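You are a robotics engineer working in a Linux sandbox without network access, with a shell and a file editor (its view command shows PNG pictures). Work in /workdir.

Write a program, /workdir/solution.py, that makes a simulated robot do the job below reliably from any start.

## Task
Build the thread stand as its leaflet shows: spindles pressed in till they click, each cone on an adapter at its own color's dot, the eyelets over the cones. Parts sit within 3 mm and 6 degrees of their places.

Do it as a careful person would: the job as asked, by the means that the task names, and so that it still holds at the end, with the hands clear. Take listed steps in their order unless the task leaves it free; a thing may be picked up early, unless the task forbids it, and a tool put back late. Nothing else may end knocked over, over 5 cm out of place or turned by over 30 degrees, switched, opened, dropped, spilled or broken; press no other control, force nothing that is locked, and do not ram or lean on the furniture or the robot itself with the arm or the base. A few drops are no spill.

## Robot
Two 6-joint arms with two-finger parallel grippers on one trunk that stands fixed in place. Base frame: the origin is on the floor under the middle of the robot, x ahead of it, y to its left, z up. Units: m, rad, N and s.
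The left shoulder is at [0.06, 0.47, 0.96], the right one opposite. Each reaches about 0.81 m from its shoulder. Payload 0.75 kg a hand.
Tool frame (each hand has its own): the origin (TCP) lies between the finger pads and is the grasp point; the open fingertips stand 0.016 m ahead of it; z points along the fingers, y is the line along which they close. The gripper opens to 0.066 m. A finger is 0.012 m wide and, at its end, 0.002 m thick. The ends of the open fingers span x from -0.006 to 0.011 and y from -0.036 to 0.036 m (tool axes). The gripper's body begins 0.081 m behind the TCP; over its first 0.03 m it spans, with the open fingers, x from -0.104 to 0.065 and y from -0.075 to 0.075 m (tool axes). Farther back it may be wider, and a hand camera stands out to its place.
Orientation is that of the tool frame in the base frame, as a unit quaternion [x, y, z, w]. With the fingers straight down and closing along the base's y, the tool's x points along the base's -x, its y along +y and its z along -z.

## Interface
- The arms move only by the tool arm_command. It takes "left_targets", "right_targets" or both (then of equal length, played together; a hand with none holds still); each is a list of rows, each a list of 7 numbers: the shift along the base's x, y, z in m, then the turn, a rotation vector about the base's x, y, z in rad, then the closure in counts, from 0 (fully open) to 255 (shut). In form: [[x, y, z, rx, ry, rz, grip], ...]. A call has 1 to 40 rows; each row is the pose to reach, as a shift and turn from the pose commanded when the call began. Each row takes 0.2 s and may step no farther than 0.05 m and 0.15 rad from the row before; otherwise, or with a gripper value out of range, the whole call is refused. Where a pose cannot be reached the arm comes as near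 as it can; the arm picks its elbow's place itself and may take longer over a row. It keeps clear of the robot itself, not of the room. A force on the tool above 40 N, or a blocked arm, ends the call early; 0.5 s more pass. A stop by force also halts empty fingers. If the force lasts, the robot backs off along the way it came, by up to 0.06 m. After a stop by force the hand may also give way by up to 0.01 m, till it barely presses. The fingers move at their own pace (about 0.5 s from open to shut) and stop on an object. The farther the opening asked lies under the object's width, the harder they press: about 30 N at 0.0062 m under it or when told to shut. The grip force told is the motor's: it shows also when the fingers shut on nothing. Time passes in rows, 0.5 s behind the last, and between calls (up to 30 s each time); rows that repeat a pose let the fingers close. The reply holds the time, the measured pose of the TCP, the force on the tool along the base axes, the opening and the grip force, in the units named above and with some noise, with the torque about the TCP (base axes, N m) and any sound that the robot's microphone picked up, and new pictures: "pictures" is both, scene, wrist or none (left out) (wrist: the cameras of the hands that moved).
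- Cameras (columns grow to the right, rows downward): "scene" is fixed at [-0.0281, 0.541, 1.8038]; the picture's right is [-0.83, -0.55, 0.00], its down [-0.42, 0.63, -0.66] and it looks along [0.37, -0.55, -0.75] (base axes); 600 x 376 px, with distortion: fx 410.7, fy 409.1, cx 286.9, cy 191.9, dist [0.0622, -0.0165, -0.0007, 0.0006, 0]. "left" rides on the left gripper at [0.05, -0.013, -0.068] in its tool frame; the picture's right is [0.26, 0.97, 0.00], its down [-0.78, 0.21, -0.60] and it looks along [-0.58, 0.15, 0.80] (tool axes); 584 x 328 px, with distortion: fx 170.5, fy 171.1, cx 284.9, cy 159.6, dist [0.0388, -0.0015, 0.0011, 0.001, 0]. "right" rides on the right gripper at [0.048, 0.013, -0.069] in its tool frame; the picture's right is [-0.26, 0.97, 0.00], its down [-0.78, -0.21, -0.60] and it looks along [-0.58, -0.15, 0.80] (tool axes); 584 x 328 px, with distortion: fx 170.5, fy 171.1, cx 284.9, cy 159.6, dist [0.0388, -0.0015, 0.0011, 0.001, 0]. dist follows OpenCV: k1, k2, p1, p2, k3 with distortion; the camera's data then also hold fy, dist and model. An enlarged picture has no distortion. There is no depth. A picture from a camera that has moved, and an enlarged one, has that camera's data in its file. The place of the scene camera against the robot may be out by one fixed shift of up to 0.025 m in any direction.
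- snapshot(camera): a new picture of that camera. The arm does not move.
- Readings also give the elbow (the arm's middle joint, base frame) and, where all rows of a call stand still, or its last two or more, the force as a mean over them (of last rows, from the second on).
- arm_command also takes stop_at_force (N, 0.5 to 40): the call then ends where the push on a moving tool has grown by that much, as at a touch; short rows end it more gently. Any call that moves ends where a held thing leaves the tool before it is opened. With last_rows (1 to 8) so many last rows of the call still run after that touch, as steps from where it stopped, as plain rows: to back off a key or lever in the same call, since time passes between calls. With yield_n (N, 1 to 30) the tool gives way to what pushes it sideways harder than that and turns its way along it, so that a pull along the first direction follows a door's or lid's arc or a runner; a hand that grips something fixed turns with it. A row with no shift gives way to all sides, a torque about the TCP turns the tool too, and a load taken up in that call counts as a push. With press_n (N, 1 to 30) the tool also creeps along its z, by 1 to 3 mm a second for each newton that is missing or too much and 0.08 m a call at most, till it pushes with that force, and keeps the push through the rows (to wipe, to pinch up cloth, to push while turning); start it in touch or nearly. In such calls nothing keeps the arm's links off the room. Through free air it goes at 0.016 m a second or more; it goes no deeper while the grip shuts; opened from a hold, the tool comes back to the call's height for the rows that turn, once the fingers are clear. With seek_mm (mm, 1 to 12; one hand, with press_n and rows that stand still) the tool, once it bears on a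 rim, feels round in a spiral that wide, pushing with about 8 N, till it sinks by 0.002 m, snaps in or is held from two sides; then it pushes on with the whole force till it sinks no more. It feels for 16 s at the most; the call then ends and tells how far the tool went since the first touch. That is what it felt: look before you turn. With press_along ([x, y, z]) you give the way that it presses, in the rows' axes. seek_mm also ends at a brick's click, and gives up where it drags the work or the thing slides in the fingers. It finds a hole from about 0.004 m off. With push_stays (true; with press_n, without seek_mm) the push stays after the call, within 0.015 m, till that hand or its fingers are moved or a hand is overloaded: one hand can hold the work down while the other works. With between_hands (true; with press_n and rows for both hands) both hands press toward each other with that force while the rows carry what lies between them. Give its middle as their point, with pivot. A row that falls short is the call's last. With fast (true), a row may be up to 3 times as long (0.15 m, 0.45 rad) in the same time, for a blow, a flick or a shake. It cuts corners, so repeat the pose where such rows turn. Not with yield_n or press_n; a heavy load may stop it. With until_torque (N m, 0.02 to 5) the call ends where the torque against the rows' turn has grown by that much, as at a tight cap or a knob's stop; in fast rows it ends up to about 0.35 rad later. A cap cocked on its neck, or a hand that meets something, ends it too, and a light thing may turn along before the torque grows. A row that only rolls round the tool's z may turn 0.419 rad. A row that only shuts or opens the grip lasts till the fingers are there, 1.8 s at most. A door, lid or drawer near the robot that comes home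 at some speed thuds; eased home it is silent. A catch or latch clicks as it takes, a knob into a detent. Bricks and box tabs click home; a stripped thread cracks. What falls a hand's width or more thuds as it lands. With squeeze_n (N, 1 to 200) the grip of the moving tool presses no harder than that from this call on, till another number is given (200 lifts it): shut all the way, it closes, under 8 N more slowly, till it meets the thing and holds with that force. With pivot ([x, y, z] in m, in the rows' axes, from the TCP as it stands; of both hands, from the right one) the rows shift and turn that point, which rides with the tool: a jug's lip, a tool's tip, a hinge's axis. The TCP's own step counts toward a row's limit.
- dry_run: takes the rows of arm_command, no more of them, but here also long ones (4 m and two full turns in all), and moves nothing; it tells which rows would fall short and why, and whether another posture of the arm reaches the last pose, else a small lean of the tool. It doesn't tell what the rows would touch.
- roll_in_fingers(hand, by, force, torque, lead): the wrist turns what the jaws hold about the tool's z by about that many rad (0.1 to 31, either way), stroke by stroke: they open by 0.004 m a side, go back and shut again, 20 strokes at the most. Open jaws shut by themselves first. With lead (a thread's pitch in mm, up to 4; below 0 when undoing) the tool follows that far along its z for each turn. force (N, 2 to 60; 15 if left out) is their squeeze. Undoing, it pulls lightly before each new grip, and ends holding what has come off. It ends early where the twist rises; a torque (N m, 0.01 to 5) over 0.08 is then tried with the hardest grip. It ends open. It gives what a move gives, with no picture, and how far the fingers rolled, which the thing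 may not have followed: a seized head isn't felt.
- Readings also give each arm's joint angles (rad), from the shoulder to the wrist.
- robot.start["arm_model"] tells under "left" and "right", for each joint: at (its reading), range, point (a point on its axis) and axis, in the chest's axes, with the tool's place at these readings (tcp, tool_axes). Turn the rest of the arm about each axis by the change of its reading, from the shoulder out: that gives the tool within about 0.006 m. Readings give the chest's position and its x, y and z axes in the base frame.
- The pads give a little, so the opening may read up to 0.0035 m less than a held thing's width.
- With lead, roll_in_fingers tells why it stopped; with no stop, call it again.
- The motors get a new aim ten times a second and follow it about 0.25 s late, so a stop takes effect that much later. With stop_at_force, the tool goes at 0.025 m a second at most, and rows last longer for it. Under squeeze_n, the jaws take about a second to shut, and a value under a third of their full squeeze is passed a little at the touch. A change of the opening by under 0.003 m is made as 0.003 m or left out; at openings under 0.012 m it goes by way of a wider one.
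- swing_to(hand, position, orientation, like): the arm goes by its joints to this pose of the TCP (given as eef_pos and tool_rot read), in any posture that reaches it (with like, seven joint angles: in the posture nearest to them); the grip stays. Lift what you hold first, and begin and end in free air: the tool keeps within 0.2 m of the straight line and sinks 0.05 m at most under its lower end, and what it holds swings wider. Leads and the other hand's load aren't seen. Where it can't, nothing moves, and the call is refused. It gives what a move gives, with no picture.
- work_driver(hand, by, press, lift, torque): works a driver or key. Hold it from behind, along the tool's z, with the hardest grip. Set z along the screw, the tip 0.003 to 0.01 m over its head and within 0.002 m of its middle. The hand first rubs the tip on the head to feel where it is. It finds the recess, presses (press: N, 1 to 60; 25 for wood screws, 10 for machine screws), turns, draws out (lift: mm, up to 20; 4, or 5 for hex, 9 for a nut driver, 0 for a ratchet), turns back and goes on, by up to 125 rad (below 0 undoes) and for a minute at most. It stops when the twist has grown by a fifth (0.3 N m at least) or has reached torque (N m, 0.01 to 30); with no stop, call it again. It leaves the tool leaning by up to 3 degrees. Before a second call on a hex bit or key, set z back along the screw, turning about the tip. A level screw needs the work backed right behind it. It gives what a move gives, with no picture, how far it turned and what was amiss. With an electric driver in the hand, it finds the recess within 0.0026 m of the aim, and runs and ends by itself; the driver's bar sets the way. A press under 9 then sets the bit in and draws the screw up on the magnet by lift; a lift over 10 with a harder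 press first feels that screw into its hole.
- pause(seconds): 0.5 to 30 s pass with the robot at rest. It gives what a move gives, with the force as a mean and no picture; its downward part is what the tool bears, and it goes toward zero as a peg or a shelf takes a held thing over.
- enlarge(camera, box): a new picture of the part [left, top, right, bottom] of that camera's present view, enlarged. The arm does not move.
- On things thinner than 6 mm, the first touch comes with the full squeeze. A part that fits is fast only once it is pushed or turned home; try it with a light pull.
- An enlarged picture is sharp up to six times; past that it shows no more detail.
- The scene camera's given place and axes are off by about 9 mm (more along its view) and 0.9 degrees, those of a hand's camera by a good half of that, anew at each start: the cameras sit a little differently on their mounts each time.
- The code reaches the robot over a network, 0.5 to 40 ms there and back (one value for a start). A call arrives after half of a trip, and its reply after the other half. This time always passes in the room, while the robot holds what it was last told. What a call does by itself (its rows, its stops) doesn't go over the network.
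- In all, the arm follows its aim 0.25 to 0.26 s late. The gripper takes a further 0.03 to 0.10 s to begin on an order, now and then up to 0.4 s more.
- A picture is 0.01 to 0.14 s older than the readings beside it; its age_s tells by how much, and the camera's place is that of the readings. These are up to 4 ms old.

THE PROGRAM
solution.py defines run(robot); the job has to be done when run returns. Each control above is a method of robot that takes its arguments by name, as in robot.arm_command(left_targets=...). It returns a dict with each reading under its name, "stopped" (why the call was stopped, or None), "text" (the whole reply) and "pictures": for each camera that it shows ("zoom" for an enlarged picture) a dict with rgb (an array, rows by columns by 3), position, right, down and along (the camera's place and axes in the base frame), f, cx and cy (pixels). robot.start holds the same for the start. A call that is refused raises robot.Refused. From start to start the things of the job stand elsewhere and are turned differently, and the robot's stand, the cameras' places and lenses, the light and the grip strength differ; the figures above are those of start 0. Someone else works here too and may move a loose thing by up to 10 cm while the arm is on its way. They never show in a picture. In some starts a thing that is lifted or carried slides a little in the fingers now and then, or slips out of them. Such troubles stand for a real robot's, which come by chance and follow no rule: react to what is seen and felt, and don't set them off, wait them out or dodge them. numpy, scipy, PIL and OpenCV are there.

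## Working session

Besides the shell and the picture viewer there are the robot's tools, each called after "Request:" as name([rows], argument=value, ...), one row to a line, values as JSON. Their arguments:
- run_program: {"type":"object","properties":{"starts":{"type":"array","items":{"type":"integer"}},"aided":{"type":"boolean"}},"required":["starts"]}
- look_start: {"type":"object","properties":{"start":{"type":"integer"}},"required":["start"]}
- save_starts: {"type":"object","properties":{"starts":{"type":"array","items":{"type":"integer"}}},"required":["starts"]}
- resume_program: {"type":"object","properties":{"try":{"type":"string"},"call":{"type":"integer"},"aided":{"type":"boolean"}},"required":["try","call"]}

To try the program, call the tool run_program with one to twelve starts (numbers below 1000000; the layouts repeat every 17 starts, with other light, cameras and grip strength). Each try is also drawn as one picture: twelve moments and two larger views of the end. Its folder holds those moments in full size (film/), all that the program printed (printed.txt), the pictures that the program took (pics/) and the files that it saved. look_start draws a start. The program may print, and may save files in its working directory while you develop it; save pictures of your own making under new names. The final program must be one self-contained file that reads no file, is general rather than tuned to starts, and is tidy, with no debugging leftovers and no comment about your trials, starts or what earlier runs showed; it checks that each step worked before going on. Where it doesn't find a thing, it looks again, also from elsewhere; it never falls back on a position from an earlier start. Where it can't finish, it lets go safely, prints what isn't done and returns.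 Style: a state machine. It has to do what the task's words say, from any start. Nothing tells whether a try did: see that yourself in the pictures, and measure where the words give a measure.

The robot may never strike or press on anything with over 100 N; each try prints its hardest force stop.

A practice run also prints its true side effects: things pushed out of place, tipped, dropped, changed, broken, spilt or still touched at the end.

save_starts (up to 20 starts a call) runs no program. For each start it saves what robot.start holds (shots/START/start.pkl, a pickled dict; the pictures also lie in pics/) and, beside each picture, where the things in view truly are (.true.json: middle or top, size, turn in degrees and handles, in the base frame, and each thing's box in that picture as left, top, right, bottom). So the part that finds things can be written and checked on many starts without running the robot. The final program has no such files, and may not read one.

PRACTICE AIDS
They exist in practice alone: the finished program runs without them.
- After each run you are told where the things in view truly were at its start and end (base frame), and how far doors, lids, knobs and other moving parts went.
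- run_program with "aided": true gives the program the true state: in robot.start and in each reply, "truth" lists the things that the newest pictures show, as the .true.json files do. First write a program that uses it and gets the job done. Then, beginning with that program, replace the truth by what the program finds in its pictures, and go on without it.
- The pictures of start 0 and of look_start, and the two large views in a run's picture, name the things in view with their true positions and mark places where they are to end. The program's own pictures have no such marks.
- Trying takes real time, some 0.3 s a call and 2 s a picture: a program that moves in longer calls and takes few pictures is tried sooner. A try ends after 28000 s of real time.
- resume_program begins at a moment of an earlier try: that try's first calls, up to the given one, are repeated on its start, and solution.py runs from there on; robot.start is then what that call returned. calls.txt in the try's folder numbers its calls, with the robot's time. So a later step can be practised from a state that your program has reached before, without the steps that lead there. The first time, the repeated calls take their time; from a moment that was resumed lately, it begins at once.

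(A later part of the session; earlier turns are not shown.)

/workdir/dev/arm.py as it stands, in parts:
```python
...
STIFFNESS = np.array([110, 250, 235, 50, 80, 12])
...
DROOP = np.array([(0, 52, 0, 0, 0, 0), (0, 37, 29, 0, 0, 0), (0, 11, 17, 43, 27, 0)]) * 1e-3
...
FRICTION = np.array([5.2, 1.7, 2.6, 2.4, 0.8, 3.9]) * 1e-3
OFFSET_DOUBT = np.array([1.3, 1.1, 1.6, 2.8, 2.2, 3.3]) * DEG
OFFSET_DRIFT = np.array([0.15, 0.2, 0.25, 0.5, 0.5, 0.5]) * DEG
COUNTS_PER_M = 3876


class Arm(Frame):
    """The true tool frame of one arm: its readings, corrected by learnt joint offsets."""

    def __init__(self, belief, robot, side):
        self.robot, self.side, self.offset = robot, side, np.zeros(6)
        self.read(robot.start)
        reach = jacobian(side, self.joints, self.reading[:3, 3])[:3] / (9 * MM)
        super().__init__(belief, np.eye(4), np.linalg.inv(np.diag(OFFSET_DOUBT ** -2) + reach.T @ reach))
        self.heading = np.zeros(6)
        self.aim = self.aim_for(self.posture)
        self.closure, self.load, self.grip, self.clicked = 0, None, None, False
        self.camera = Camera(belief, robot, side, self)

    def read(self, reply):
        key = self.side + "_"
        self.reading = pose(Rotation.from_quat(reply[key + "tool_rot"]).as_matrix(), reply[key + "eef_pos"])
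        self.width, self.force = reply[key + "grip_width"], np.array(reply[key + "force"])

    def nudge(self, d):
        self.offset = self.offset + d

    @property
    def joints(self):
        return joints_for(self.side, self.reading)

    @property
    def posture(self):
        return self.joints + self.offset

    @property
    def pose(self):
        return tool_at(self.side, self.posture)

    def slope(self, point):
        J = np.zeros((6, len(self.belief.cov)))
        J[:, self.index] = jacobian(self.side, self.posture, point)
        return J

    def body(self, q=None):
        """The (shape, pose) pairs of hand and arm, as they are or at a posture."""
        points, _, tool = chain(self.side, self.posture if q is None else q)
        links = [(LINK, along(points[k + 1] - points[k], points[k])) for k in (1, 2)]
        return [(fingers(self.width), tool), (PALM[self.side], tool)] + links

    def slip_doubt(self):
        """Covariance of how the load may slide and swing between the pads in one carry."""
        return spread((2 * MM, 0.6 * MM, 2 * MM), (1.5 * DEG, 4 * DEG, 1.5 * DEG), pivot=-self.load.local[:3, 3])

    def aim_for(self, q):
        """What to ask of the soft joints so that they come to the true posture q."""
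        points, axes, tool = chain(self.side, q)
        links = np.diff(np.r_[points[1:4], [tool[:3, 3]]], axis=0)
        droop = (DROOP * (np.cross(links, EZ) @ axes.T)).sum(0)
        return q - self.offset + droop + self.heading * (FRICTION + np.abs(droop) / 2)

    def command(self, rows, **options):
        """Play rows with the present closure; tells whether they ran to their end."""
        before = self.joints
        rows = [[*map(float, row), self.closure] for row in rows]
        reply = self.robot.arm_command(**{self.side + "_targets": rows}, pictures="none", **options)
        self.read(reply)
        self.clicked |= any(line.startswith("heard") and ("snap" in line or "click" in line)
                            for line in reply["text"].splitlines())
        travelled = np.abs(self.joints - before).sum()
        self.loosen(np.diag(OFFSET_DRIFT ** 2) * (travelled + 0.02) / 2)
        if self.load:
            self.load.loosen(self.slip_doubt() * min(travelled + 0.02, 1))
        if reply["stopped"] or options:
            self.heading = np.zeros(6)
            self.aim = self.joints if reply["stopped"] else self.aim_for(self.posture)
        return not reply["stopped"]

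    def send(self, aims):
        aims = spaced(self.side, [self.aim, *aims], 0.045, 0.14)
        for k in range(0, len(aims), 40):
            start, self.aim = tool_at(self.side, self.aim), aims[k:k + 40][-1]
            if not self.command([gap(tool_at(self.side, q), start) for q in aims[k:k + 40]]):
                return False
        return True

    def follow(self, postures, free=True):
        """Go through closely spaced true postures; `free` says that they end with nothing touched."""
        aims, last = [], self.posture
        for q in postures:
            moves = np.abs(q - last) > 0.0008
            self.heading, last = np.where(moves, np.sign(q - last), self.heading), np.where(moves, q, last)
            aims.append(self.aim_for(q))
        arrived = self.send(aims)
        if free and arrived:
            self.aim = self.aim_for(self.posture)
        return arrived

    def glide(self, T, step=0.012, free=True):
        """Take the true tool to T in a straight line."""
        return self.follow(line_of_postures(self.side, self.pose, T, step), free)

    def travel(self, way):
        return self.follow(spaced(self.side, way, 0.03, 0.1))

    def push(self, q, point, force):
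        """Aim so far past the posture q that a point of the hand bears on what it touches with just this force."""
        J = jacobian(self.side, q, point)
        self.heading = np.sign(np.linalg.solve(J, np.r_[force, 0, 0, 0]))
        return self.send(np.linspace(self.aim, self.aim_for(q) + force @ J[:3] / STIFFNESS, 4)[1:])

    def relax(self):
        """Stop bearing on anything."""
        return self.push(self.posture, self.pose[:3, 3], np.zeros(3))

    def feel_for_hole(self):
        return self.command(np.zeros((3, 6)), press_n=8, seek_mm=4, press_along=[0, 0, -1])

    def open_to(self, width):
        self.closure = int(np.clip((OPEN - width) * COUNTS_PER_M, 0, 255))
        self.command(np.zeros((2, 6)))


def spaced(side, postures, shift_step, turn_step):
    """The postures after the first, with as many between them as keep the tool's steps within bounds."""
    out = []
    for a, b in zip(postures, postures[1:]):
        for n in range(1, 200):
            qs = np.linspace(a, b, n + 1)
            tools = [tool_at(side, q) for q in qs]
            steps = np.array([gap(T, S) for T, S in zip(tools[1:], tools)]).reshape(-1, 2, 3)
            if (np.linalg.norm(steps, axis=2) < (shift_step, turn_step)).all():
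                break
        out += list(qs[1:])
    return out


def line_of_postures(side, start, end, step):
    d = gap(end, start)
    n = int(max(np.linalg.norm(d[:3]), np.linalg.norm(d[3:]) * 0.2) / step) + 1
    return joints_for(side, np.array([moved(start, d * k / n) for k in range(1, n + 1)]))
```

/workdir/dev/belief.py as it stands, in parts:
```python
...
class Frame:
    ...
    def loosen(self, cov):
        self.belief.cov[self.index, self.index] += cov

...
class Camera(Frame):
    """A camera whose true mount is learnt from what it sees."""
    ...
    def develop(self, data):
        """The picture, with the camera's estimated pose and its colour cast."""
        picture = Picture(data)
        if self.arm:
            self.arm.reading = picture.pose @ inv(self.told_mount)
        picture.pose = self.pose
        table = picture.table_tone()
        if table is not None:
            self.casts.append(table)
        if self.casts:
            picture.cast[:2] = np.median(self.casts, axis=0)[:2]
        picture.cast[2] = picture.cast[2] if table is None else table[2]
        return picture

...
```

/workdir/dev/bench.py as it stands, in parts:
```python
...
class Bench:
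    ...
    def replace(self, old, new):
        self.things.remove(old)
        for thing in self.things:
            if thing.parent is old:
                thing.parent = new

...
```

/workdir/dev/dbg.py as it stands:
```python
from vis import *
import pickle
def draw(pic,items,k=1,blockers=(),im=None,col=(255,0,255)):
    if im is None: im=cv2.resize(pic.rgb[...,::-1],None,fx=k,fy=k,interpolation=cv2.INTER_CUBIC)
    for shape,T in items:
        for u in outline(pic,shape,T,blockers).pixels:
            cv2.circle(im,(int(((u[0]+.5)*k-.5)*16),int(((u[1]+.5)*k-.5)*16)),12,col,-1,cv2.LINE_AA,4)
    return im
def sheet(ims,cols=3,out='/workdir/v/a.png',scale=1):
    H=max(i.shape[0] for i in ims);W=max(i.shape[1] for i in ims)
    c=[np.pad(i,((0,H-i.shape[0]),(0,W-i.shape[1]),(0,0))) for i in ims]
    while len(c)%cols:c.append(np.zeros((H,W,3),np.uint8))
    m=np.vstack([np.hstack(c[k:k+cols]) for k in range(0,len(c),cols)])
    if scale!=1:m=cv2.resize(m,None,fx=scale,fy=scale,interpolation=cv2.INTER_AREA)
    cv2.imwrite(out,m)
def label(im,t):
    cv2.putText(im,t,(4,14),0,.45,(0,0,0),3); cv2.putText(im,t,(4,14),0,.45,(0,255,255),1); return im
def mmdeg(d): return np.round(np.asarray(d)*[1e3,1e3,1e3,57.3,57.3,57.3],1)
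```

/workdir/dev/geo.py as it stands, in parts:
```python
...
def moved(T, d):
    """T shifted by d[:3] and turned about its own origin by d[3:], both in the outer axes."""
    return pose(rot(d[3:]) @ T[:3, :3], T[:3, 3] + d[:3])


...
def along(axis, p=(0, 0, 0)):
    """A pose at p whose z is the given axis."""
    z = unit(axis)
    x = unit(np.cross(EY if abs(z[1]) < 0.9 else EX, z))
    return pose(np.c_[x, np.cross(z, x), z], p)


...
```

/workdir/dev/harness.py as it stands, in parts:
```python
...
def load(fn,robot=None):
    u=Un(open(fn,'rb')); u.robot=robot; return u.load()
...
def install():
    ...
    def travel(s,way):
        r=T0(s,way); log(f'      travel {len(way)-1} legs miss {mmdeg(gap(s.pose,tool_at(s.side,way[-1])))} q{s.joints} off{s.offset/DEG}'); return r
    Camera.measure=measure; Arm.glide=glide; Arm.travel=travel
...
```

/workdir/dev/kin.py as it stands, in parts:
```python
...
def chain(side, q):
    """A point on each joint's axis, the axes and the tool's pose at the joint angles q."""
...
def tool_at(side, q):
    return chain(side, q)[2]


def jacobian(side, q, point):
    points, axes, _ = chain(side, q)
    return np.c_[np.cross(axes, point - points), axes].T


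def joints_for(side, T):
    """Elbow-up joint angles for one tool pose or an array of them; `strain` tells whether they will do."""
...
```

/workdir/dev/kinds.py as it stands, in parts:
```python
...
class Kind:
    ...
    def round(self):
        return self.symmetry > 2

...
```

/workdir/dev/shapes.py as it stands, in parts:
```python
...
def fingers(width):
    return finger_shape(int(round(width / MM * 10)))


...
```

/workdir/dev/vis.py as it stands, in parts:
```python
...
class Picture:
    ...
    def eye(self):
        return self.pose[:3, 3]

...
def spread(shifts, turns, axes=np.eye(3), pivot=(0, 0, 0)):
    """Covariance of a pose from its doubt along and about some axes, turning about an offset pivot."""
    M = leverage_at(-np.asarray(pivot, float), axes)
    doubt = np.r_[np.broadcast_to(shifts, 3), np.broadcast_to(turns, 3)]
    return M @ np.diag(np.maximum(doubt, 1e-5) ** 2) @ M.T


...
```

```bash
cd /workdir/dev && cat > g7.py <<'EOF'
from arm import *
import pickle
np.set_printoptions(precision=1,suppress=True,linewidth=200)
DOWN=np.diag([-1.,1,-1])
def droop(q,side='right'):
    points, axes, tool = chain(side, q); links = np.diff(np.r_[points[1:4], [tool[:3, 3]]], axis=0)
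    return (DROOP * (np.cross(links, EZ) @ axes.T)).sum(0)
def series(run,side='right',off=None):
    M,st=pickle.load(open(f'../runs/{run}/moves.pkl','rb'))
    q0=np.delete(st[side+'_joint angles'],2)
    C=pose(DOWN,tool_at(side,q0+droop(q0))[:3,3]+(0 if off is None else off)); out=[]
    for n,s,rows,j,p,r,stop,press,t in M:
        if s!=side: continue
        A=joints_for(side,np.array([moved(C,row[:6]) for row in rows])); C=moved(C,rows[-1][:6])
        out.append((n,A,np.delete(j,2),np.array(p),t))
    return out
if __name__=='__main__':
  for run in ('019_start9','019_start16','019_start5'):
    S=series(run)
    d=np.array([tool_at('right',q)[:3,3]-p for n,A,q,p,t in S]); print(run,'FK-pos',d.mean(0)*1e3,(d.std(0)*1e3).round(2).tolist())
    if run=='019_start9':
        for (n,A,q,p,t),(_,A0,q0,_,t0) in list(zip(S[1:],S))[9:40]:
            print(f'{n:3d} {len(A):2d} dt{t-t0:5.1f} dA',(A[-1]-A0[-1])*1e3,' dq',(q-q0)*1e3,' e',(A[-1]-q-droop(q))*1e3)
EOF
python g7.py
```

```text
019_start9 FK-pos [-0.  0. -0.] [0.19, 0.3, 0.36]
 14 10 dt 13.1 dA [ -37.5   71.1 -207.7  680.8   39.5 -929.8]  dq [ -23.   91. -208.  667.   48. -922.]  e [ -7.3 -11.4  10.4   1.9  -3.5   3.3]
 15  3 dt  1.1 dA [ -5.7  22.9  31.5  13.7 -33.2 -15.2]  dq [ -7.   0.  37.  17. -39. -15.]  e [-6.  11.5  4.9 -1.5  2.3  3.1]
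 16  2 dt  1.0 dA [11.9  2.1 11.3  1.  -9.3 -5. ]  dq [-1.  4.  7.  4. -7. -4.]  e [ 6.9  9.7  9.2 -4.5 -0.   2.1]
 17  2 dt  0.9 dA [  2.9 -22.7  18.8  -8.9 -17.5  -1.9]  dq [  3.   0.  18.  -4. -17.  -7.]  e [  6.8 -13.   10.   -9.4  -0.5   7.2]
 18  2 dt  0.9 dA [ -0.2  -2.1  20.7  14.9 -19.1  -5.5]  dq [  4.  -4.  26.   0. -20.   0.]  e [  2.7 -11.2   4.8   5.6   0.4   1.8]
 19  4 dt  1.4 dA [-14.1  22.1 -63.9  -8.3  47.7  18.8]  dq [ -6.   0. -44.   2.  42.   7.]  e [ -5.4  10.9 -15.2  -4.8   6.2  13.6]
 20  1 dt  0.7 dA [ 11.5   0.5  28.2  -0.1 -20.7 -10. ]  dq [  0.   0.  11.  -3. -22.   4.]  e [ 6.1 11.5  2.  -1.9  7.5 -0.4]
 21  2 dt  1.0 dA [ 0.9  0.4 14.3 11.7 -6.3 -9.4]  dq [ 6.  2. 12.  0. -6. -2.]  e [ 1.  10.   4.3  9.8  7.2 -7.8]
 22  1 dt  0.8 dA [-14.1 -21.3   1.7   5.   -1.2  -6.3]  dq [ -7.   0.   2.  15.  -1. -14.]  e [ -6.1 -11.3   4.   -0.2   7.   -0. ]
 23  2 dt  0.9 dA [ 14.5  -1.9  21.2 -13.5 -20.1  11.1]  dq [  1.  -2.  22.  -5. -20.   0.]  e [  7.5 -11.2   3.2  -8.7   6.9  11.1]
 26  8 dt 12.7 dA [ -57.1  -28.7 -214.   -62.6  696.4 -100.7]  dq [ -43.  -30. -230.  -78.  711.  -82.]  e [ -6.7 -11.6  17.6   6.8  -9.7  -7.6]
 27  4 dt  1.4 dA [ -4.3 -12.6  60.4   8.6 -53.1 -14.6]  dq [ -5.  -8.  63.  14. -56. -23.]  e [ -5.9 -16.1  15.2   1.3  -6.7   0.8]
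 28  1 dt  0.7 dA [ 12.6  -6.4  19.6 -12.8 -14.3  16.7]  dq [  0. -16.  33.  -2. -24.   2.]  e [ 6.7 -6.7  1.8 -9.5  3.  15.5]
 29  1 dt  0.7 dA [ 2.5 26.3  0.  -3.6 -2.3  2.1]  dq [ 0.  5.  3. -9. -4.  2.]  e [ 9.2 14.6 -1.2 -4.1  4.6 15.7]
 30  2 dt  1.0 dA [  1.2 -20.2  23.2  13.1 -22.1   0.1]  dq [  7.   4.  18.   4. -17.   7.]  e [ 3.4 -9.5  4.   5.  -0.5  8.8]
 31  4 dt  1.4 dA [-15.5  20.2 -61.5   2.6  42.6  -9.5]  dq [ -7.   0. -46.   7.  38.  -4.]  e [ -5.1  10.6 -11.6   0.5   4.2   3.3]
 32  2 dt  0.9 dA [ 13.1  -0.7  28.5 -11.3 -14.6  -0.7]  dq [  1.   0.  14.  -7. -14.  -3.]  e [ 7.   9.9  3.  -3.8  3.6  5.6]
 33  1 dt  0.8 dA [ -0.7 -22.1  17.2   9.5 -12.1  -0.4]  dq [ 0.  0. 13.  5. -7.  0.]  e [  6.3 -12.2   7.2   0.7  -1.6   5.2]
 34  1 dt  0.7 dA [-0.5 -3.8  7.1 -8.9 -5.6  8.9]  dq [  2.  -7.  12.  -2. -14.   7.]  e [ 3.7 -9.   2.3 -6.3  6.8  7.2]
 35  2 dt  1.0 dA [ -0.6  -0.3  18.1  -1.4 -13.7 -14.8]  dq [  0.   0.  14.  -5. -10.  -6.]  e [ 3.2 -9.3  6.4 -2.6  3.2 -1.6]
 38 15 dt 14.1 dA [ 284.2  156.   -77.8 -937.3 -253.9 1497.5]  dq [ 281.  169.  -86. -930. -248. 1489.]  e [  6.4 -19.4  15.2  -3.3  -2.6   6.9]
 39  3 dt  1.1 dA [  2.9  -7.   41.1 -15.1 -23.   30.5]  dq [  3.  -9.  40. -14. -18.  30.]  e [  6.3 -17.5  16.3  -4.4  -7.8   7.4]
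 40  2 dt  0.9 dA [ -0.6  23.8  15.7  -5.2 -13.9  11.8]  dq [  0.  -2.  23.  -7. -21.  14.]  e [ 5.6  8.3  9.1 -2.6 -0.7  5.2]
 41  1 dt  0.8 dA [-0.4  2.7  8.1 -6.4 -4.1  9.9]  dq [  0.   0.  12.  -4. -10.   8.]  e [ 5.2 11.   5.2 -5.   5.2  7.1]
 42  2 dt  1.0 dA [-11.6   2.4  16.4  -9.7  -9.2  18.1]  dq [ -3.   2.  23. -17. -14.  21.]  e [-3.3 11.4 -1.5  2.3  9.8  4.2]
 43  4 dt  1.4 dA [ 13.6   3.2 -68.1  34.8  41.2 -46.6]  dq [  5.   4. -54.  29.  45. -40.]  e [  5.2  10.7 -15.6   8.    6.2  -2.4]
 44  1 dt  0.7 dA [ -0.3 -24.2  34.  -23.6 -23.3  22.3]  dq [  0.  -2.   9. -10. -14.  11.]  e [  5.  -11.6   9.4  -5.5  -3.2   8.9]
 45  2 dt  0.9 dA [-11.8  -1.2  21.3  -4.2 -14.7  12.1]  dq [ -5.  -5.  26.  -5. -22.  10.]  e [-1.8 -7.8  4.8 -4.8  4.1 11. ]
 46  1 dt  0.8 dA [ 13.   26.4 -20.4  11.2  11.8   2.8]  dq [ 3.  1.  0.  1.  7. 12.]  e [  8.2  17.6 -15.6   5.4   8.8   1.8]
 47  2 dt  0.9 dA [  0.3   2.7  31.2 -20.4 -15.4   7.3]  dq [  2.  11.   7. -14.  -4.   4.]  e [ 6.5  9.5  8.5 -1.  -2.7  5.1]
 50 13 dt 13.7 dA [-254.2  -24.3 -319.   757.6  522.4 -891.5]  dq [-241.   -5. -320.  749.  522. -894.]  e [ -6.6 -10.8   8.5   2.8  -2.4   7.6]
019_start16 FK-pos [ 0.  0. -0.] [0.23, 0.31, 0.35]
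019_start5 FK-pos [-0.  -0.  -0.1] [0.25, 0.3, 0.43]
```

```bash
cd /workdir/dev && python - <<'EOF'
s=open('arm.py').read()
old=s[s.index('class Arm('):s.index('def spaced(')]
new='''class Arm(Frame):
    """The true tool frame of one arm: its joint readings, corrected by learnt offsets."""

    def __init__(self, belief, robot, side):
        self.robot, self.side, self.offset = robot, side, np.zeros(6)
        self.read(robot.start)
        reach = jacobian(side, self.joints, self.reading[:3, 3])[:3] / (9 * MM)
        super().__init__(belief, np.eye(4), np.linalg.inv(np.diag(OFFSET_DOUBT ** -2) + reach.T @ reach))
        self.stickiness, self.servo_doubt = np.ones(6), np.tile(np.diag([AIM_DOUBT, 0.3]) ** 2, (6, 1, 1))
        self.aim = self.aim_for(self.posture)
        self.closure, self.load, self.grip, self.clicked = 0, None, None, False
        self.camera = Camera(belief, robot, side, self)

    def read(self, reply):
        self.joints = np.delete(reply[self.side + "_joint angles"], 2) * JOINT_SIGNS[self.side]
        self.reading = tool_at(self.side, self.joints)
        self.width, self.force = reply[self.side + "_grip_width"], np.array(reply[self.side + "_force"])

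    def nudge(self, d):
        self.offset = self.offset + d

    @property
    def posture(self):
        return self.joints + self.offset

    @property
    def pose(self):
        return tool_at(self.side, self.posture)

    def slope(self, point):
        J = np.zeros((6, len(self.belief.cov)))
        J[:, self.index] = jacobian(self.side, self.posture, point)
        return J

    def body(self, q=None):
        """The (shape, pose) pairs of hand and arm, as they are or at a posture."""
        points, _, tool = chain(self.side, self.posture if q is None else q)
        links = [(LINK, along(points[k + 1] - points[k], points[k])) for k in (1, 2)]
        return [(fingers(self.width), tool), (PALM[self.side], tool)] + links

    def slip_doubt(self):
        """Covariance of how the load may slide and swing between the pads in one carry."""
        return spread((2 * MM, 0.6 * MM, 2 * MM), (1.5 * DEG, 4 * DEG, 1.5 * DEG), pivot=-self.load.local[:3, 3])

    def aim_for(self, q, heading=0):
        """What to ask of the soft joints so that they come to the true posture q, turning the way of `heading`."""
        points, axes, tool = chain(self.side, q)
        links = np.diff(np.r_[points[1:4], [tool[:3, 3]]], axis=0)
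        droop = (DROOP * (np.cross(links, EZ) @ axes.T)).sum(0)
        return q - self.offset + droop + heading * self.stickiness * (FRICTION + np.abs(droop) / 2)

    def learn_servo(self, q, heading):
        """Correct each joint's aim and friction by how far it stopped short of q."""
        trail = (self.aim_for(q, heading) - self.aim_for(q)) / self.stickiness
        H = np.c_[np.abs(heading), trail]
        link = np.einsum("jab,jb->ja", self.servo_doubt, H)
        gain = link / ((link * H).sum(1, keepdims=True) + 0.0012 ** 2)
        self.servo_doubt -= gain[:, :, None] * link[:, None, :]
        shortfall = (q - self.posture).clip(-0.015, 0.015)
        self.aim = self.aim - gain[:, 0] * shortfall
        self.stickiness = (self.stickiness + gain[:, 1] * shortfall).clip(0.4, 2.5)

    def command(self, rows):
        """Play rows with the present closure; tells whether they ran to their end."""
        before = self.joints
        rows = [[*map(float, row), self.closure] for row in rows]
        reply = self.robot.arm_command(**{self.side + "_targets": rows}, pictures="none")
        self.read(reply)
        self.clicked |= any(line.startswith("heard") and ("snap" in line or "click" in line)
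                            for line in reply["text"].splitlines())
        travelled = np.abs(self.joints - before).sum() + 0.02
        self.loosen(np.diag(OFFSET_DRIFT ** 2) * travelled / 2)
        self.servo_doubt += np.diag([0.003, 0.05]) ** 2 * min(travelled, 1)
        if self.load:
            self.load.loosen(self.slip_doubt() * min(travelled, 1))
        if reply["stopped"]:
            self.aim = self.aim_for(self.posture)
            self.servo_doubt[:, 0, 0] += AIM_DOUBT ** 2
        return not reply["stopped"]

    def send(self, aims):
        aims = spaced(self.side, [self.aim, *aims], 0.045, 0.14)
        for k in range(0, len(aims), 40):
            start, self.aim = tool_at(self.side, self.aim), aims[k:k + 40][-1]
            if not self.command([gap(tool_at(self.side, q), start) for q in aims[k:k + 40]]):
                return False
        return True

    def leading(self, postures):
        """The aims that take the joints through closely spaced postures, and the way each joint last turns."""
        aims, last, heading = [], self.posture, np.zeros(6)
        for q in postures:
            moves = np.abs(q - last) > 0.001
            heading, last = np.where(moves, np.sign(q - last), heading), np.where(moves, q, last)
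            aims.append(self.aim_for(q, heading))
        return aims, heading

    def follow(self, postures, free=True):
        """Go through the postures and rest at the last; `free` says that nothing is touched there."""
        aims, heading = self.leading(postures)
        arrived = self.send(aims + 2 * aims[-1:] + [self.aim_for(postures[-1])])
        if free and arrived:
            self.learn_servo(postures[-1], heading)
        return arrived

    def glide(self, T, step=0.012, free=True):
        """Take the true tool to T in a straight line."""
        return self.follow(line_of_postures(self.side, self.pose, T, step), free)

    def travel(self, way):
        return self.follow(spaced(self.side, way, 0.03, 0.1))

    def push(self, q, point, force):
        """Aim so far past the posture q that a point of the hand bears on what it touches with just this force."""
        J = jacobian(self.side, q, point)
        heading = np.sign(np.linalg.solve(J, np.r_[force, 0, 0, 0]))
        return self.send(np.linspace(self.aim, self.aim_for(q, heading) + force @ J[:3] / STIFFNESS, 4)[[1, 2, 3, 3]])

    def relax(self):
        """Stop bearing on anything."""
        return self.send([self.aim_for(self.posture)])

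    def open_to(self, width):
        self.closure = int(np.clip((OPEN - width) * COUNTS_PER_M, 0, 255))
        self.command(np.zeros((2, 6)))


'''
s=s.replace(old,new).replace("COUNTS_PER_M = 3876\n",'''AIM_DOUBT = 0.004
JOINT_SIGNS = {"left": np.array([-1, 1, 1, -1, 1, -1]), "right": np.ones(6)}
COUNTS_PER_M = 3876
''')
open('arm.py','w').write(s)
s=open('belief.py').read()
s=s.replace('''            self.arm.reading = picture.pose @ inv(self.told_mount)
''','''            self.arm.joints = joints_for(self.arm.side, picture.pose @ inv(self.told_mount))
''')
open('belief.py','w').write(s)
s=open('harness.py').read()
s=s.replace("off{s.offset/DEG}'","off{s.offset/DEG} st{s.stickiness}'")
open('harness.py','w').write(s)
EOF
sed -i 's/^        p=R.snapshot.*//; s/^        R.pause.*//; s/^    for a,j,j2.*//' ../solution.py
python - <<'EOF'
import pickle,sys,glob
sys.path.insert(0,'/workdir/dev')
from arm import *
np.set_printoptions(precision=2,suppress=True,linewidth=200)
for f in sorted(glob.glob('/workdir/shots/*/start.pkl'))[:5]:
    s=pickle.load(open(f,'rb'))
    for side in ('left','right'):
        q=np.delete(s[side+'_joint angles'],2)*JOINT_SIGNS[side]; q2=np.delete(s['arm_model'][side]['at'],2)*JOINT_SIGNS[side]
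        print(side,(q-q2)*1e3,(tool_at(side,q)[:3,3]-s[side+'_eef_pos'])*1e3,(tool_at(side,q2)[:3,3]-s[side+'_eef_pos'])*1e3,np.round(q2/(2*np.pi/4096),1))
EOF
```

```text
left [ 0.    0.31  0.35  0.17 -0.23  0.25] [ 0.03  0.1  -0.11] [-0.04  0.07  0.07] [  -0.  -216.6 1036.3   -0.1 1240.1    1.1]
right [ 0.22 -0.39  0.28  0.08  0.27 -0.04] [-0.21  0.    0.24] [-0.04  0.06  0.18] [ 558.5   15.2  810.8    1.3 1235.2  557.4]
left [ 0.76 -1.3   0.4   0.7   0.79  0.27] [0.2  0.46 0.49] [-0.01 -0.13  0.02] [-690.9  262.3  517.3   -0.5 1283.1 -688.6]
right [-0.01 -0.07 -1.01  0.35  0.95 -1.13] [-0.27  0.18  0.34] [-0.17  0.2   0.02] [ 569.1   85.4  776.4   -0.2 1198.9  565.9]
left [-0.21 -0.15 -0.1   0.78  0.25  0.54] [-0.05  0.05  0.04] [ 0.02 -0.04 -0.03] [  -1.8 -212.4 1016.4    0.8 1254.7    4.2]
right [-0.84  0.88  0.2   0.    0.18  0.78] [ 0.27  0.06 -0.3 ] [0.03 0.18 0.  ] [ 409.9 -121.2  920.4    0.  1260.7  408.2]
left [ 0.16 -0.73  0.49  0.17 -0.91  0.67] [ 0.1  -0.1   0.32] [-0.01 -0.12  0.11] [-698.9  357.7  356.9   -0.1 1348.7 -696.7]
right [ 0.31 -0.02 -1.35  0.25 -0.21 -0.15] [-0.08  0.3   0.47] [-0.12  0.03  0.07] [ 557.2  -28.7  918.8    1.1 1172.3  554.2]
left [-0.06 -0.57 -0.52  0.7   0.95  0.72] [-0.16  0.08  0.42] [ 0.05 -0.03  0.07] [   3.3  -30.3  933.2   -0.5 1157.8    4.1]
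right [-0.09  0.58 -0.49 -0.52  0.12  0.05] [ 0.26 -0.01 -0.05] [ 0.07  0.01 -0.  ] [ 423.1  -66.2  959.3    0.3 1167.5  421.1]
```

Request:
run_program(starts=[9,5])

```text
start 9: the program ran to its end; ended at 181 s after 101 calls; force stops 0; side effects: none; picture: runs/020_start9/film.png
truly, at the start (base frame, m): thread stand base middle [0.548, -0.171, 0.928], turned -93.0 degrees; cone adapter middle [0.447, -0.082, 0.922], turned 108.0 degrees; red thread cone middle [0.427, -0.526, 0.95], turned -169.0 degrees; cone adapter middle [0.438, -0.162, 0.922], turned 87.0 degrees; yellow thread cone middle [0.539, -0.408, 0.95], turned -135.0 degrees; cone adapter middle [0.437, -0.211, 0.922], turned -19.0 degrees; green thread cone middle [0.449, -0.357, 0.95], turned 164.0 degrees; cone adapter middle [0.452, -0.281, 0.922], turned -8.0 degrees; blue thread cone middle [0.539, -0.561, 0.95], turned -25.0 degrees; flat mast middle [0.496, 0.01, 0.994], turned -82.0 degrees; thread guide bar middle [0.634, -0.441, 0.917], turned -94.0 degrees; cone spindle middle [0.421, 0.294, 0.92], turned -156.0 degrees; cone spindle middle [0.474, 0.179, 0.963], turned -82.0 degrees; cone spindle middle [0.482, 0.121, 0.963], turned -82.0 degrees; cone spindle middle [0.489, 0.064, 0.963], turned -82.0 degrees; spindle rack middle [0.481, 0.127, 0.923], turned -82.0 degrees
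truly, at the end (base frame, m): thread stand base middle [0.548, -0.171, 0.928], turned -93.0 degrees; cone adapter middle [0.447, -0.082, 0.922], turned 108.0 degrees; red thread cone middle [0.427, -0.526, 0.95], turned -169.0 degrees; cone adapter middle [0.438, -0.162, 0.922], turned 87.0 degrees; yellow thread cone middle [0.539, -0.408, 0.95], turned -135.0 degrees; cone adapter middle [0.437, -0.211, 0.922], turned -19.0 degrees; green thread cone middle [0.449, -0.357, 0.95], turned 164.0 degrees; cone adapter middle [0.452, -0.281, 0.922], turned -8.0 degrees; blue thread cone middle [0.539, -0.561, 0.95], turned -25.0 degrees; flat mast middle [0.496, 0.01, 0.994], turned -82.0 degrees; thread guide bar middle [0.634, -0.441, 0.917], turned -94.0 degrees; cone spindle middle [0.421, 0.294, 0.92], turned -156.0 degrees; cone spindle middle [0.474, 0.179, 0.963], turned -82.0 degrees; cone spindle middle [0.482, 0.121, 0.963], turned -82.0 degrees; cone spindle middle [0.489, 0.064, 0.963], turned -82.0 degrees; thread stand leaflet middle [0.794, -0.19, 1.042], turned -90.0 degrees

start 5: the program ran to its end; ended at 176 s after 101 calls; force stops 0; side effects: none; picture: runs/020_start5/film.png
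truly, at the start (base frame, m): thread stand base middle [0.57, -0.19, 0.928], turned -90.0 degrees; cone adapter middle [0.484, -0.054, 0.922], turned 112.0 degrees; red thread cone middle [0.479, -0.47, 0.95], turned -81.0 degrees; cone adapter middle [0.47, -0.152, 0.922], turned -99.0 degrees; yellow thread cone middle [0.531, -0.395, 0.95], turned -63.0 degrees; cone adapter middle [0.462, -0.2, 0.922], turned -3.0 degrees; green thread cone middle [0.436, -0.32, 0.95], turned 142.0 degrees; cone adapter middle [0.48, -0.251, 0.922], turned -98.0 degrees; blue thread cone middle [0.56, -0.508, 0.95], turned -68.0 degrees; flat mast middle [0.51, 0.057, 0.994], turned -79.0 degrees; thread guide bar middle [0.636, -0.445, 0.917], turned -90.0 degrees; cone spindle middle [0.517, 0.26, 0.935], turned -24.0 degrees; cone spindle middle [0.478, 0.224, 0.963], turned -79.0 degrees; cone spindle middle [0.456, 0.118, 0.934], turned -158.0 degrees; cone spindle middle [0.548, 0.02, 0.922], turned 163.0 degrees; spindle rack middle [0.488, 0.173, 0.923], turned -79.0 degrees
truly, at the end (base frame, m): thread stand base middle [0.57, -0.19, 0.928], turned -90.0 degrees; cone adapter middle [0.484, -0.054, 0.922], turned 112.0 degrees; red thread cone middle [0.479, -0.47, 0.95], turned -81.0 degrees; cone adapter middle [0.47, -0.152, 0.922], turned -99.0 degrees; yellow thread cone middle [0.531, -0.395, 0.95], turned -63.0 degrees; cone adapter middle [0.462, -0.2, 0.922], turned -3.0 degrees; green thread cone middle [0.436, -0.32, 0.95], turned 142.0 degrees; cone adapter middle [0.48, -0.251, 0.922], turned -98.0 degrees; blue thread cone middle [0.56, -0.508, 0.95], turned -68.0 degrees; flat mast middle [0.51, 0.057, 0.994], turned -79.0 degrees; thread guide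 bar middle [0.636, -0.445, 0.917], turned -90.0 degrees; cone spindle middle [0.517, 0.26, 0.935], turned -24.0 degrees; cone spindle middle [0.478, 0.224, 0.963], turned -79.0 degrees; cone spindle middle [0.456, 0.118, 0.934], turned -158.0 degrees; cone spindle middle [0.548, 0.02, 0.922], turned 163.0 degrees; thread stand leaflet middle [0.784, -0.186, 1.042], turned -89.0 degrees
```

```bash
cd /workdir; ls; ls runs | tail -8; wc -l dev/*.py; cat solution.py
```

```text
data
dev
lst.py
mont.py
pics
runs
shots
solution.py
start0
v
017_start16
018_start16
018_start9
019_start16
019_start5
019_start9
020_start5
020_start9
   161 dev/arm.py
   130 dev/belief.py
   228 dev/bench.py
    55 dev/c1.py
    19 dev/c2.py
     9 dev/c3.py
    23 dev/c4.py
    18 dev/dbg.py
    31 dev/g1.py
    25 dev/g2.py
    11 dev/g3.py
    30 dev/g4.py
    15 dev/g5.py
    24 dev/g6.py
    23 dev/g7.py
    79 dev/geo.py
    71 dev/harness.py
   274 dev/job.py
    45 dev/k1.py
    22 dev/k2.py
    33 dev/k3.py
    63 dev/kin.py
    60 dev/kin_old.py
   104 dev/kinds.py
    32 dev/m1.py
    51 dev/m2.py
    61 dev/m3.py
    31 dev/m4.py
    51 dev/meas.py
     9 dev/ov.py
    56 dev/paper.py
   287 dev/plan.py
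    59 dev/s1.py
   259 dev/shapes.py
    13 dev/t1.py
   310 dev/vis.py
   168 dev/vis_old.py
    38 dev/xl.py
  2978 total
import sys; sys.path.insert(0,'/workdir/dev')
import harness
from harness import *
def run(robot):
    harness.LOG=open('log.txt','w'); harness.install(); R=harness.REC=Rec(robot)
    b=Bench(R); rng=np.random.default_rng(int(abs(robot.start['right_eef_pos'][0])*1e4))
    b.arms[0].travel([b.arms[0].posture,tucked(0.9)])
    arm=b.arms[1]; out=[]
    for k in range(10):
        while True:
            T=pose(rot(EZ*rng.uniform(-.9,1.2))@rot(-EY*rng.uniform(0,1.0))@DOWN,(rng.uniform(.45,.55),rng.uniform(-.35,-.1),1.11))
            if ease('right',T[None],.04)[0]<1.5 and min(apply(S,s.vertices)[:,2].min() for s,S in hand('right',T,.066))>1.085: break
        arm.travel([arm.posture,joints_for('right',shift(z=.08)@T),joints_for('right',shift(z=.03)@T)])
        for z in (.02,.015,.011,.005,.018,.014,.010,.010,.004):
            arm.glide(shift(z=z)@T,.004)
```

```bash
cd /workdir; cat dev/arm.py
```

```text
from belief import *

# ---------------------------------------------------------------- arms

STIFFNESS = np.array([110, 250, 235, 50, 80, 12])
# How far each joint gives to gravity for each metre that upper arm, forearm and hand reach out from it.
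DROOP = np.array([(0, 52, 0, 0, 0, 0), (0, 37, 29, 0, 0, 0), (0, 11, 17, 43, 27, 0)]) * 1e-3
# How far each joint trails its aim when it bears no load.
FRICTION = np.array([5.2, 1.7, 2.6, 2.4, 0.8, 3.9]) * 1e-3
OFFSET_DOUBT = np.array([1.3, 1.1, 1.6, 2.8, 2.2, 3.3]) * DEG
OFFSET_DRIFT = np.array([0.15, 0.2, 0.25, 0.5, 0.5, 0.5]) * DEG
AIM_DOUBT = 0.004
JOINT_SIGNS = {"left": np.array([-1, 1, 1, -1, 1, -1]), "right": np.ones(6)}
COUNTS_PER_M = 3876


class Arm(Frame):
    """The true tool frame of one arm: its joint readings, corrected by learnt offsets."""

    def __init__(self, belief, robot, side):
        self.robot, self.side, self.offset = robot, side, np.zeros(6)
        self.read(robot.start)
        reach = jacobian(side, self.joints, self.reading[:3, 3])[:3] / (9 * MM)
        super().__init__(belief, np.eye(4), np.linalg.inv(np.diag(OFFSET_DOUBT ** -2) + reach.T @ reach))
        self.stickiness, self.servo_doubt = np.ones(6), np.tile(np.diag([AIM_DOUBT, 0.3]) ** 2, (6, 1, 1))
        self.aim = self.aim_for(self.posture)
        self.closure, self.load, self.grip, self.clicked = 0, None, None, False
        self.camera = Camera(belief, robot, side, self)

    def read(self, reply):
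        self.joints = np.delete(reply[self.side + "_joint angles"], 2) * JOINT_SIGNS[self.side]
        self.reading = tool_at(self.side, self.joints)
        self.width, self.force = reply[self.side + "_grip_width"], np.array(reply[self.side + "_force"])

    def nudge(self, d):
        self.offset = self.offset + d

    @property
    def posture(self):
        return self.joints + self.offset

    @property
    def pose(self):
        return tool_at(self.side, self.posture)

    def slope(self, point):
        J = np.zeros((6, len(self.belief.cov)))
        J[:, self.index] = jacobian(self.side, self.posture, point)
        return J

    def body(self, q=None):
        """The (shape, pose) pairs of hand and arm, as they are or at a posture."""
        points, _, tool = chain(self.side, self.posture if q is None else q)
        links = [(LINK, along(points[k + 1] - points[k], points[k])) for k in (1, 2)]
        return [(fingers(self.width), tool), (PALM[self.side], tool)] + links

    def slip_doubt(self):
        """Covariance of how the load may slide and swing between the pads in one carry."""
        return spread((2 * MM, 0.6 * MM, 2 * MM), (1.5 * DEG, 4 * DEG, 1.5 * DEG), pivot=-self.load.local[:3, 3])

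    def aim_for(self, q, heading=0):
        """What to ask of the soft joints so that they come to the true posture q, turning the way of `heading`."""
        points, axes, tool = chain(self.side, q)
        links = np.diff(np.r_[points[1:4], [tool[:3, 3]]], axis=0)
        droop = (DROOP * (np.cross(links, EZ) @ axes.T)).sum(0)
        return q - self.offset + droop + heading * self.stickiness * (FRICTION + np.abs(droop) / 2)

    def learn_servo(self, q, heading):
        """Correct each joint's aim and friction by how far it stopped short of q."""
        trail = (self.aim_for(q, heading) - self.aim_for(q)) / self.stickiness
        H = np.c_[np.abs(heading), trail]
        link = np.einsum("jab,jb->ja", self.servo_doubt, H)
        gain = link / ((link * H).sum(1, keepdims=True) + 0.0012 ** 2)
        self.servo_doubt -= gain[:, :, None] * link[:, None, :]
        shortfall = (q - self.posture).clip(-0.015, 0.015)
        self.aim = self.aim - gain[:, 0] * shortfall
        self.stickiness = (self.stickiness + gain[:, 1] * shortfall).clip(0.4, 2.5)

    def command(self, rows):
        """Play rows with the present closure; tells whether they ran to their end."""
        before = self.joints
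        rows = [[*map(float, row), self.closure] for row in rows]
        reply = self.robot.arm_command(**{self.side + "_targets": rows}, pictures="none")
        self.read(reply)
        self.clicked |= any(line.startswith("heard") and ("snap" in line or "click" in line)
                            for line in reply["text"].splitlines())
        travelled = np.abs(self.joints - before).sum() + 0.02
        self.loosen(np.diag(OFFSET_DRIFT ** 2) * travelled / 2)
        self.servo_doubt += np.diag([0.003, 0.05]) ** 2 * min(travelled, 1)
        if self.load:
            self.load.loosen(self.slip_doubt() * min(travelled, 1))
        if reply["stopped"]:
            self.aim = self.aim_for(self.posture)
            self.servo_doubt[:, 0, 0] += AIM_DOUBT ** 2
        return not reply["stopped"]

    def send(self, aims):
        aims = spaced(self.side, [self.aim, *aims], 0.045, 0.14)
        for k in range(0, len(aims), 40):
            start, self.aim = tool_at(self.side, self.aim), aims[k:k + 40][-1]
            if not self.command([gap(tool_at(self.side, q), start) for q in aims[k:k + 40]]):
                return False
        return True

    def leading(self, postures):
        """The aims that take the joints through closely spaced postures, and the way each joint last turns."""
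        aims, last, heading = [], self.posture, np.zeros(6)
        for q in postures:
            moves = np.abs(q - last) > 0.001
            heading, last = np.where(moves, np.sign(q - last), heading), np.where(moves, q, last)
            aims.append(self.aim_for(q, heading))
        return aims, heading

    def follow(self, postures, free=True):
        """Go through the postures and rest at the last; `free` says that nothing is touched there."""
        aims, heading = self.leading(postures)
        arrived = self.send(aims + 2 * aims[-1:] + [self.aim_for(postures[-1])])
        if free and arrived:
            self.learn_servo(postures[-1], heading)
        return arrived

    def glide(self, T, step=0.012, free=True):
        """Take the true tool to T in a straight line."""
        return self.follow(line_of_postures(self.side, self.pose, T, step), free)

    def travel(self, way):
        return self.follow(spaced(self.side, way, 0.03, 0.1))

    def push(self, q, point, force):
        """Aim so far past the posture q that a point of the hand bears on what it touches with just this force."""
        J = jacobian(self.side, q, point)
        heading = np.sign(np.linalg.solve(J, np.r_[force, 0, 0, 0]))
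        return self.send(np.linspace(self.aim, self.aim_for(q, heading) + force @ J[:3] / STIFFNESS, 4)[[1, 2, 3, 3]])

    def relax(self):
        """Stop bearing on anything."""
        return self.send([self.aim_for(self.posture)])

    def open_to(self, width):
        self.closure = int(np.clip((OPEN - width) * COUNTS_PER_M, 0, 255))
        self.command(np.zeros((2, 6)))


def spaced(side, postures, shift_step, turn_step):
    """The postures after the first, with as many between them as keep the tool's steps within bounds."""
    out = []
    for a, b in zip(postures, postures[1:]):
        for n in range(1, 200):
            qs = np.linspace(a, b, n + 1)
            tools = [tool_at(side, q) for q in qs]
            steps = np.array([gap(T, S) for T, S in zip(tools[1:], tools)]).reshape(-1, 2, 3)
            if (np.linalg.norm(steps, axis=2) < (shift_step, turn_step)).all():
                break
        out += list(qs[1:])
    return out


def line_of_postures(side, start, end, step):
    d = gap(end, start)
    n = int(max(np.linalg.norm(d[:3]), np.linalg.norm(d[3:]) * 0.2) / step) + 1
    return joints_for(side, np.array([moved(start, d * k / n) for k in range(1, n + 1)]))
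```

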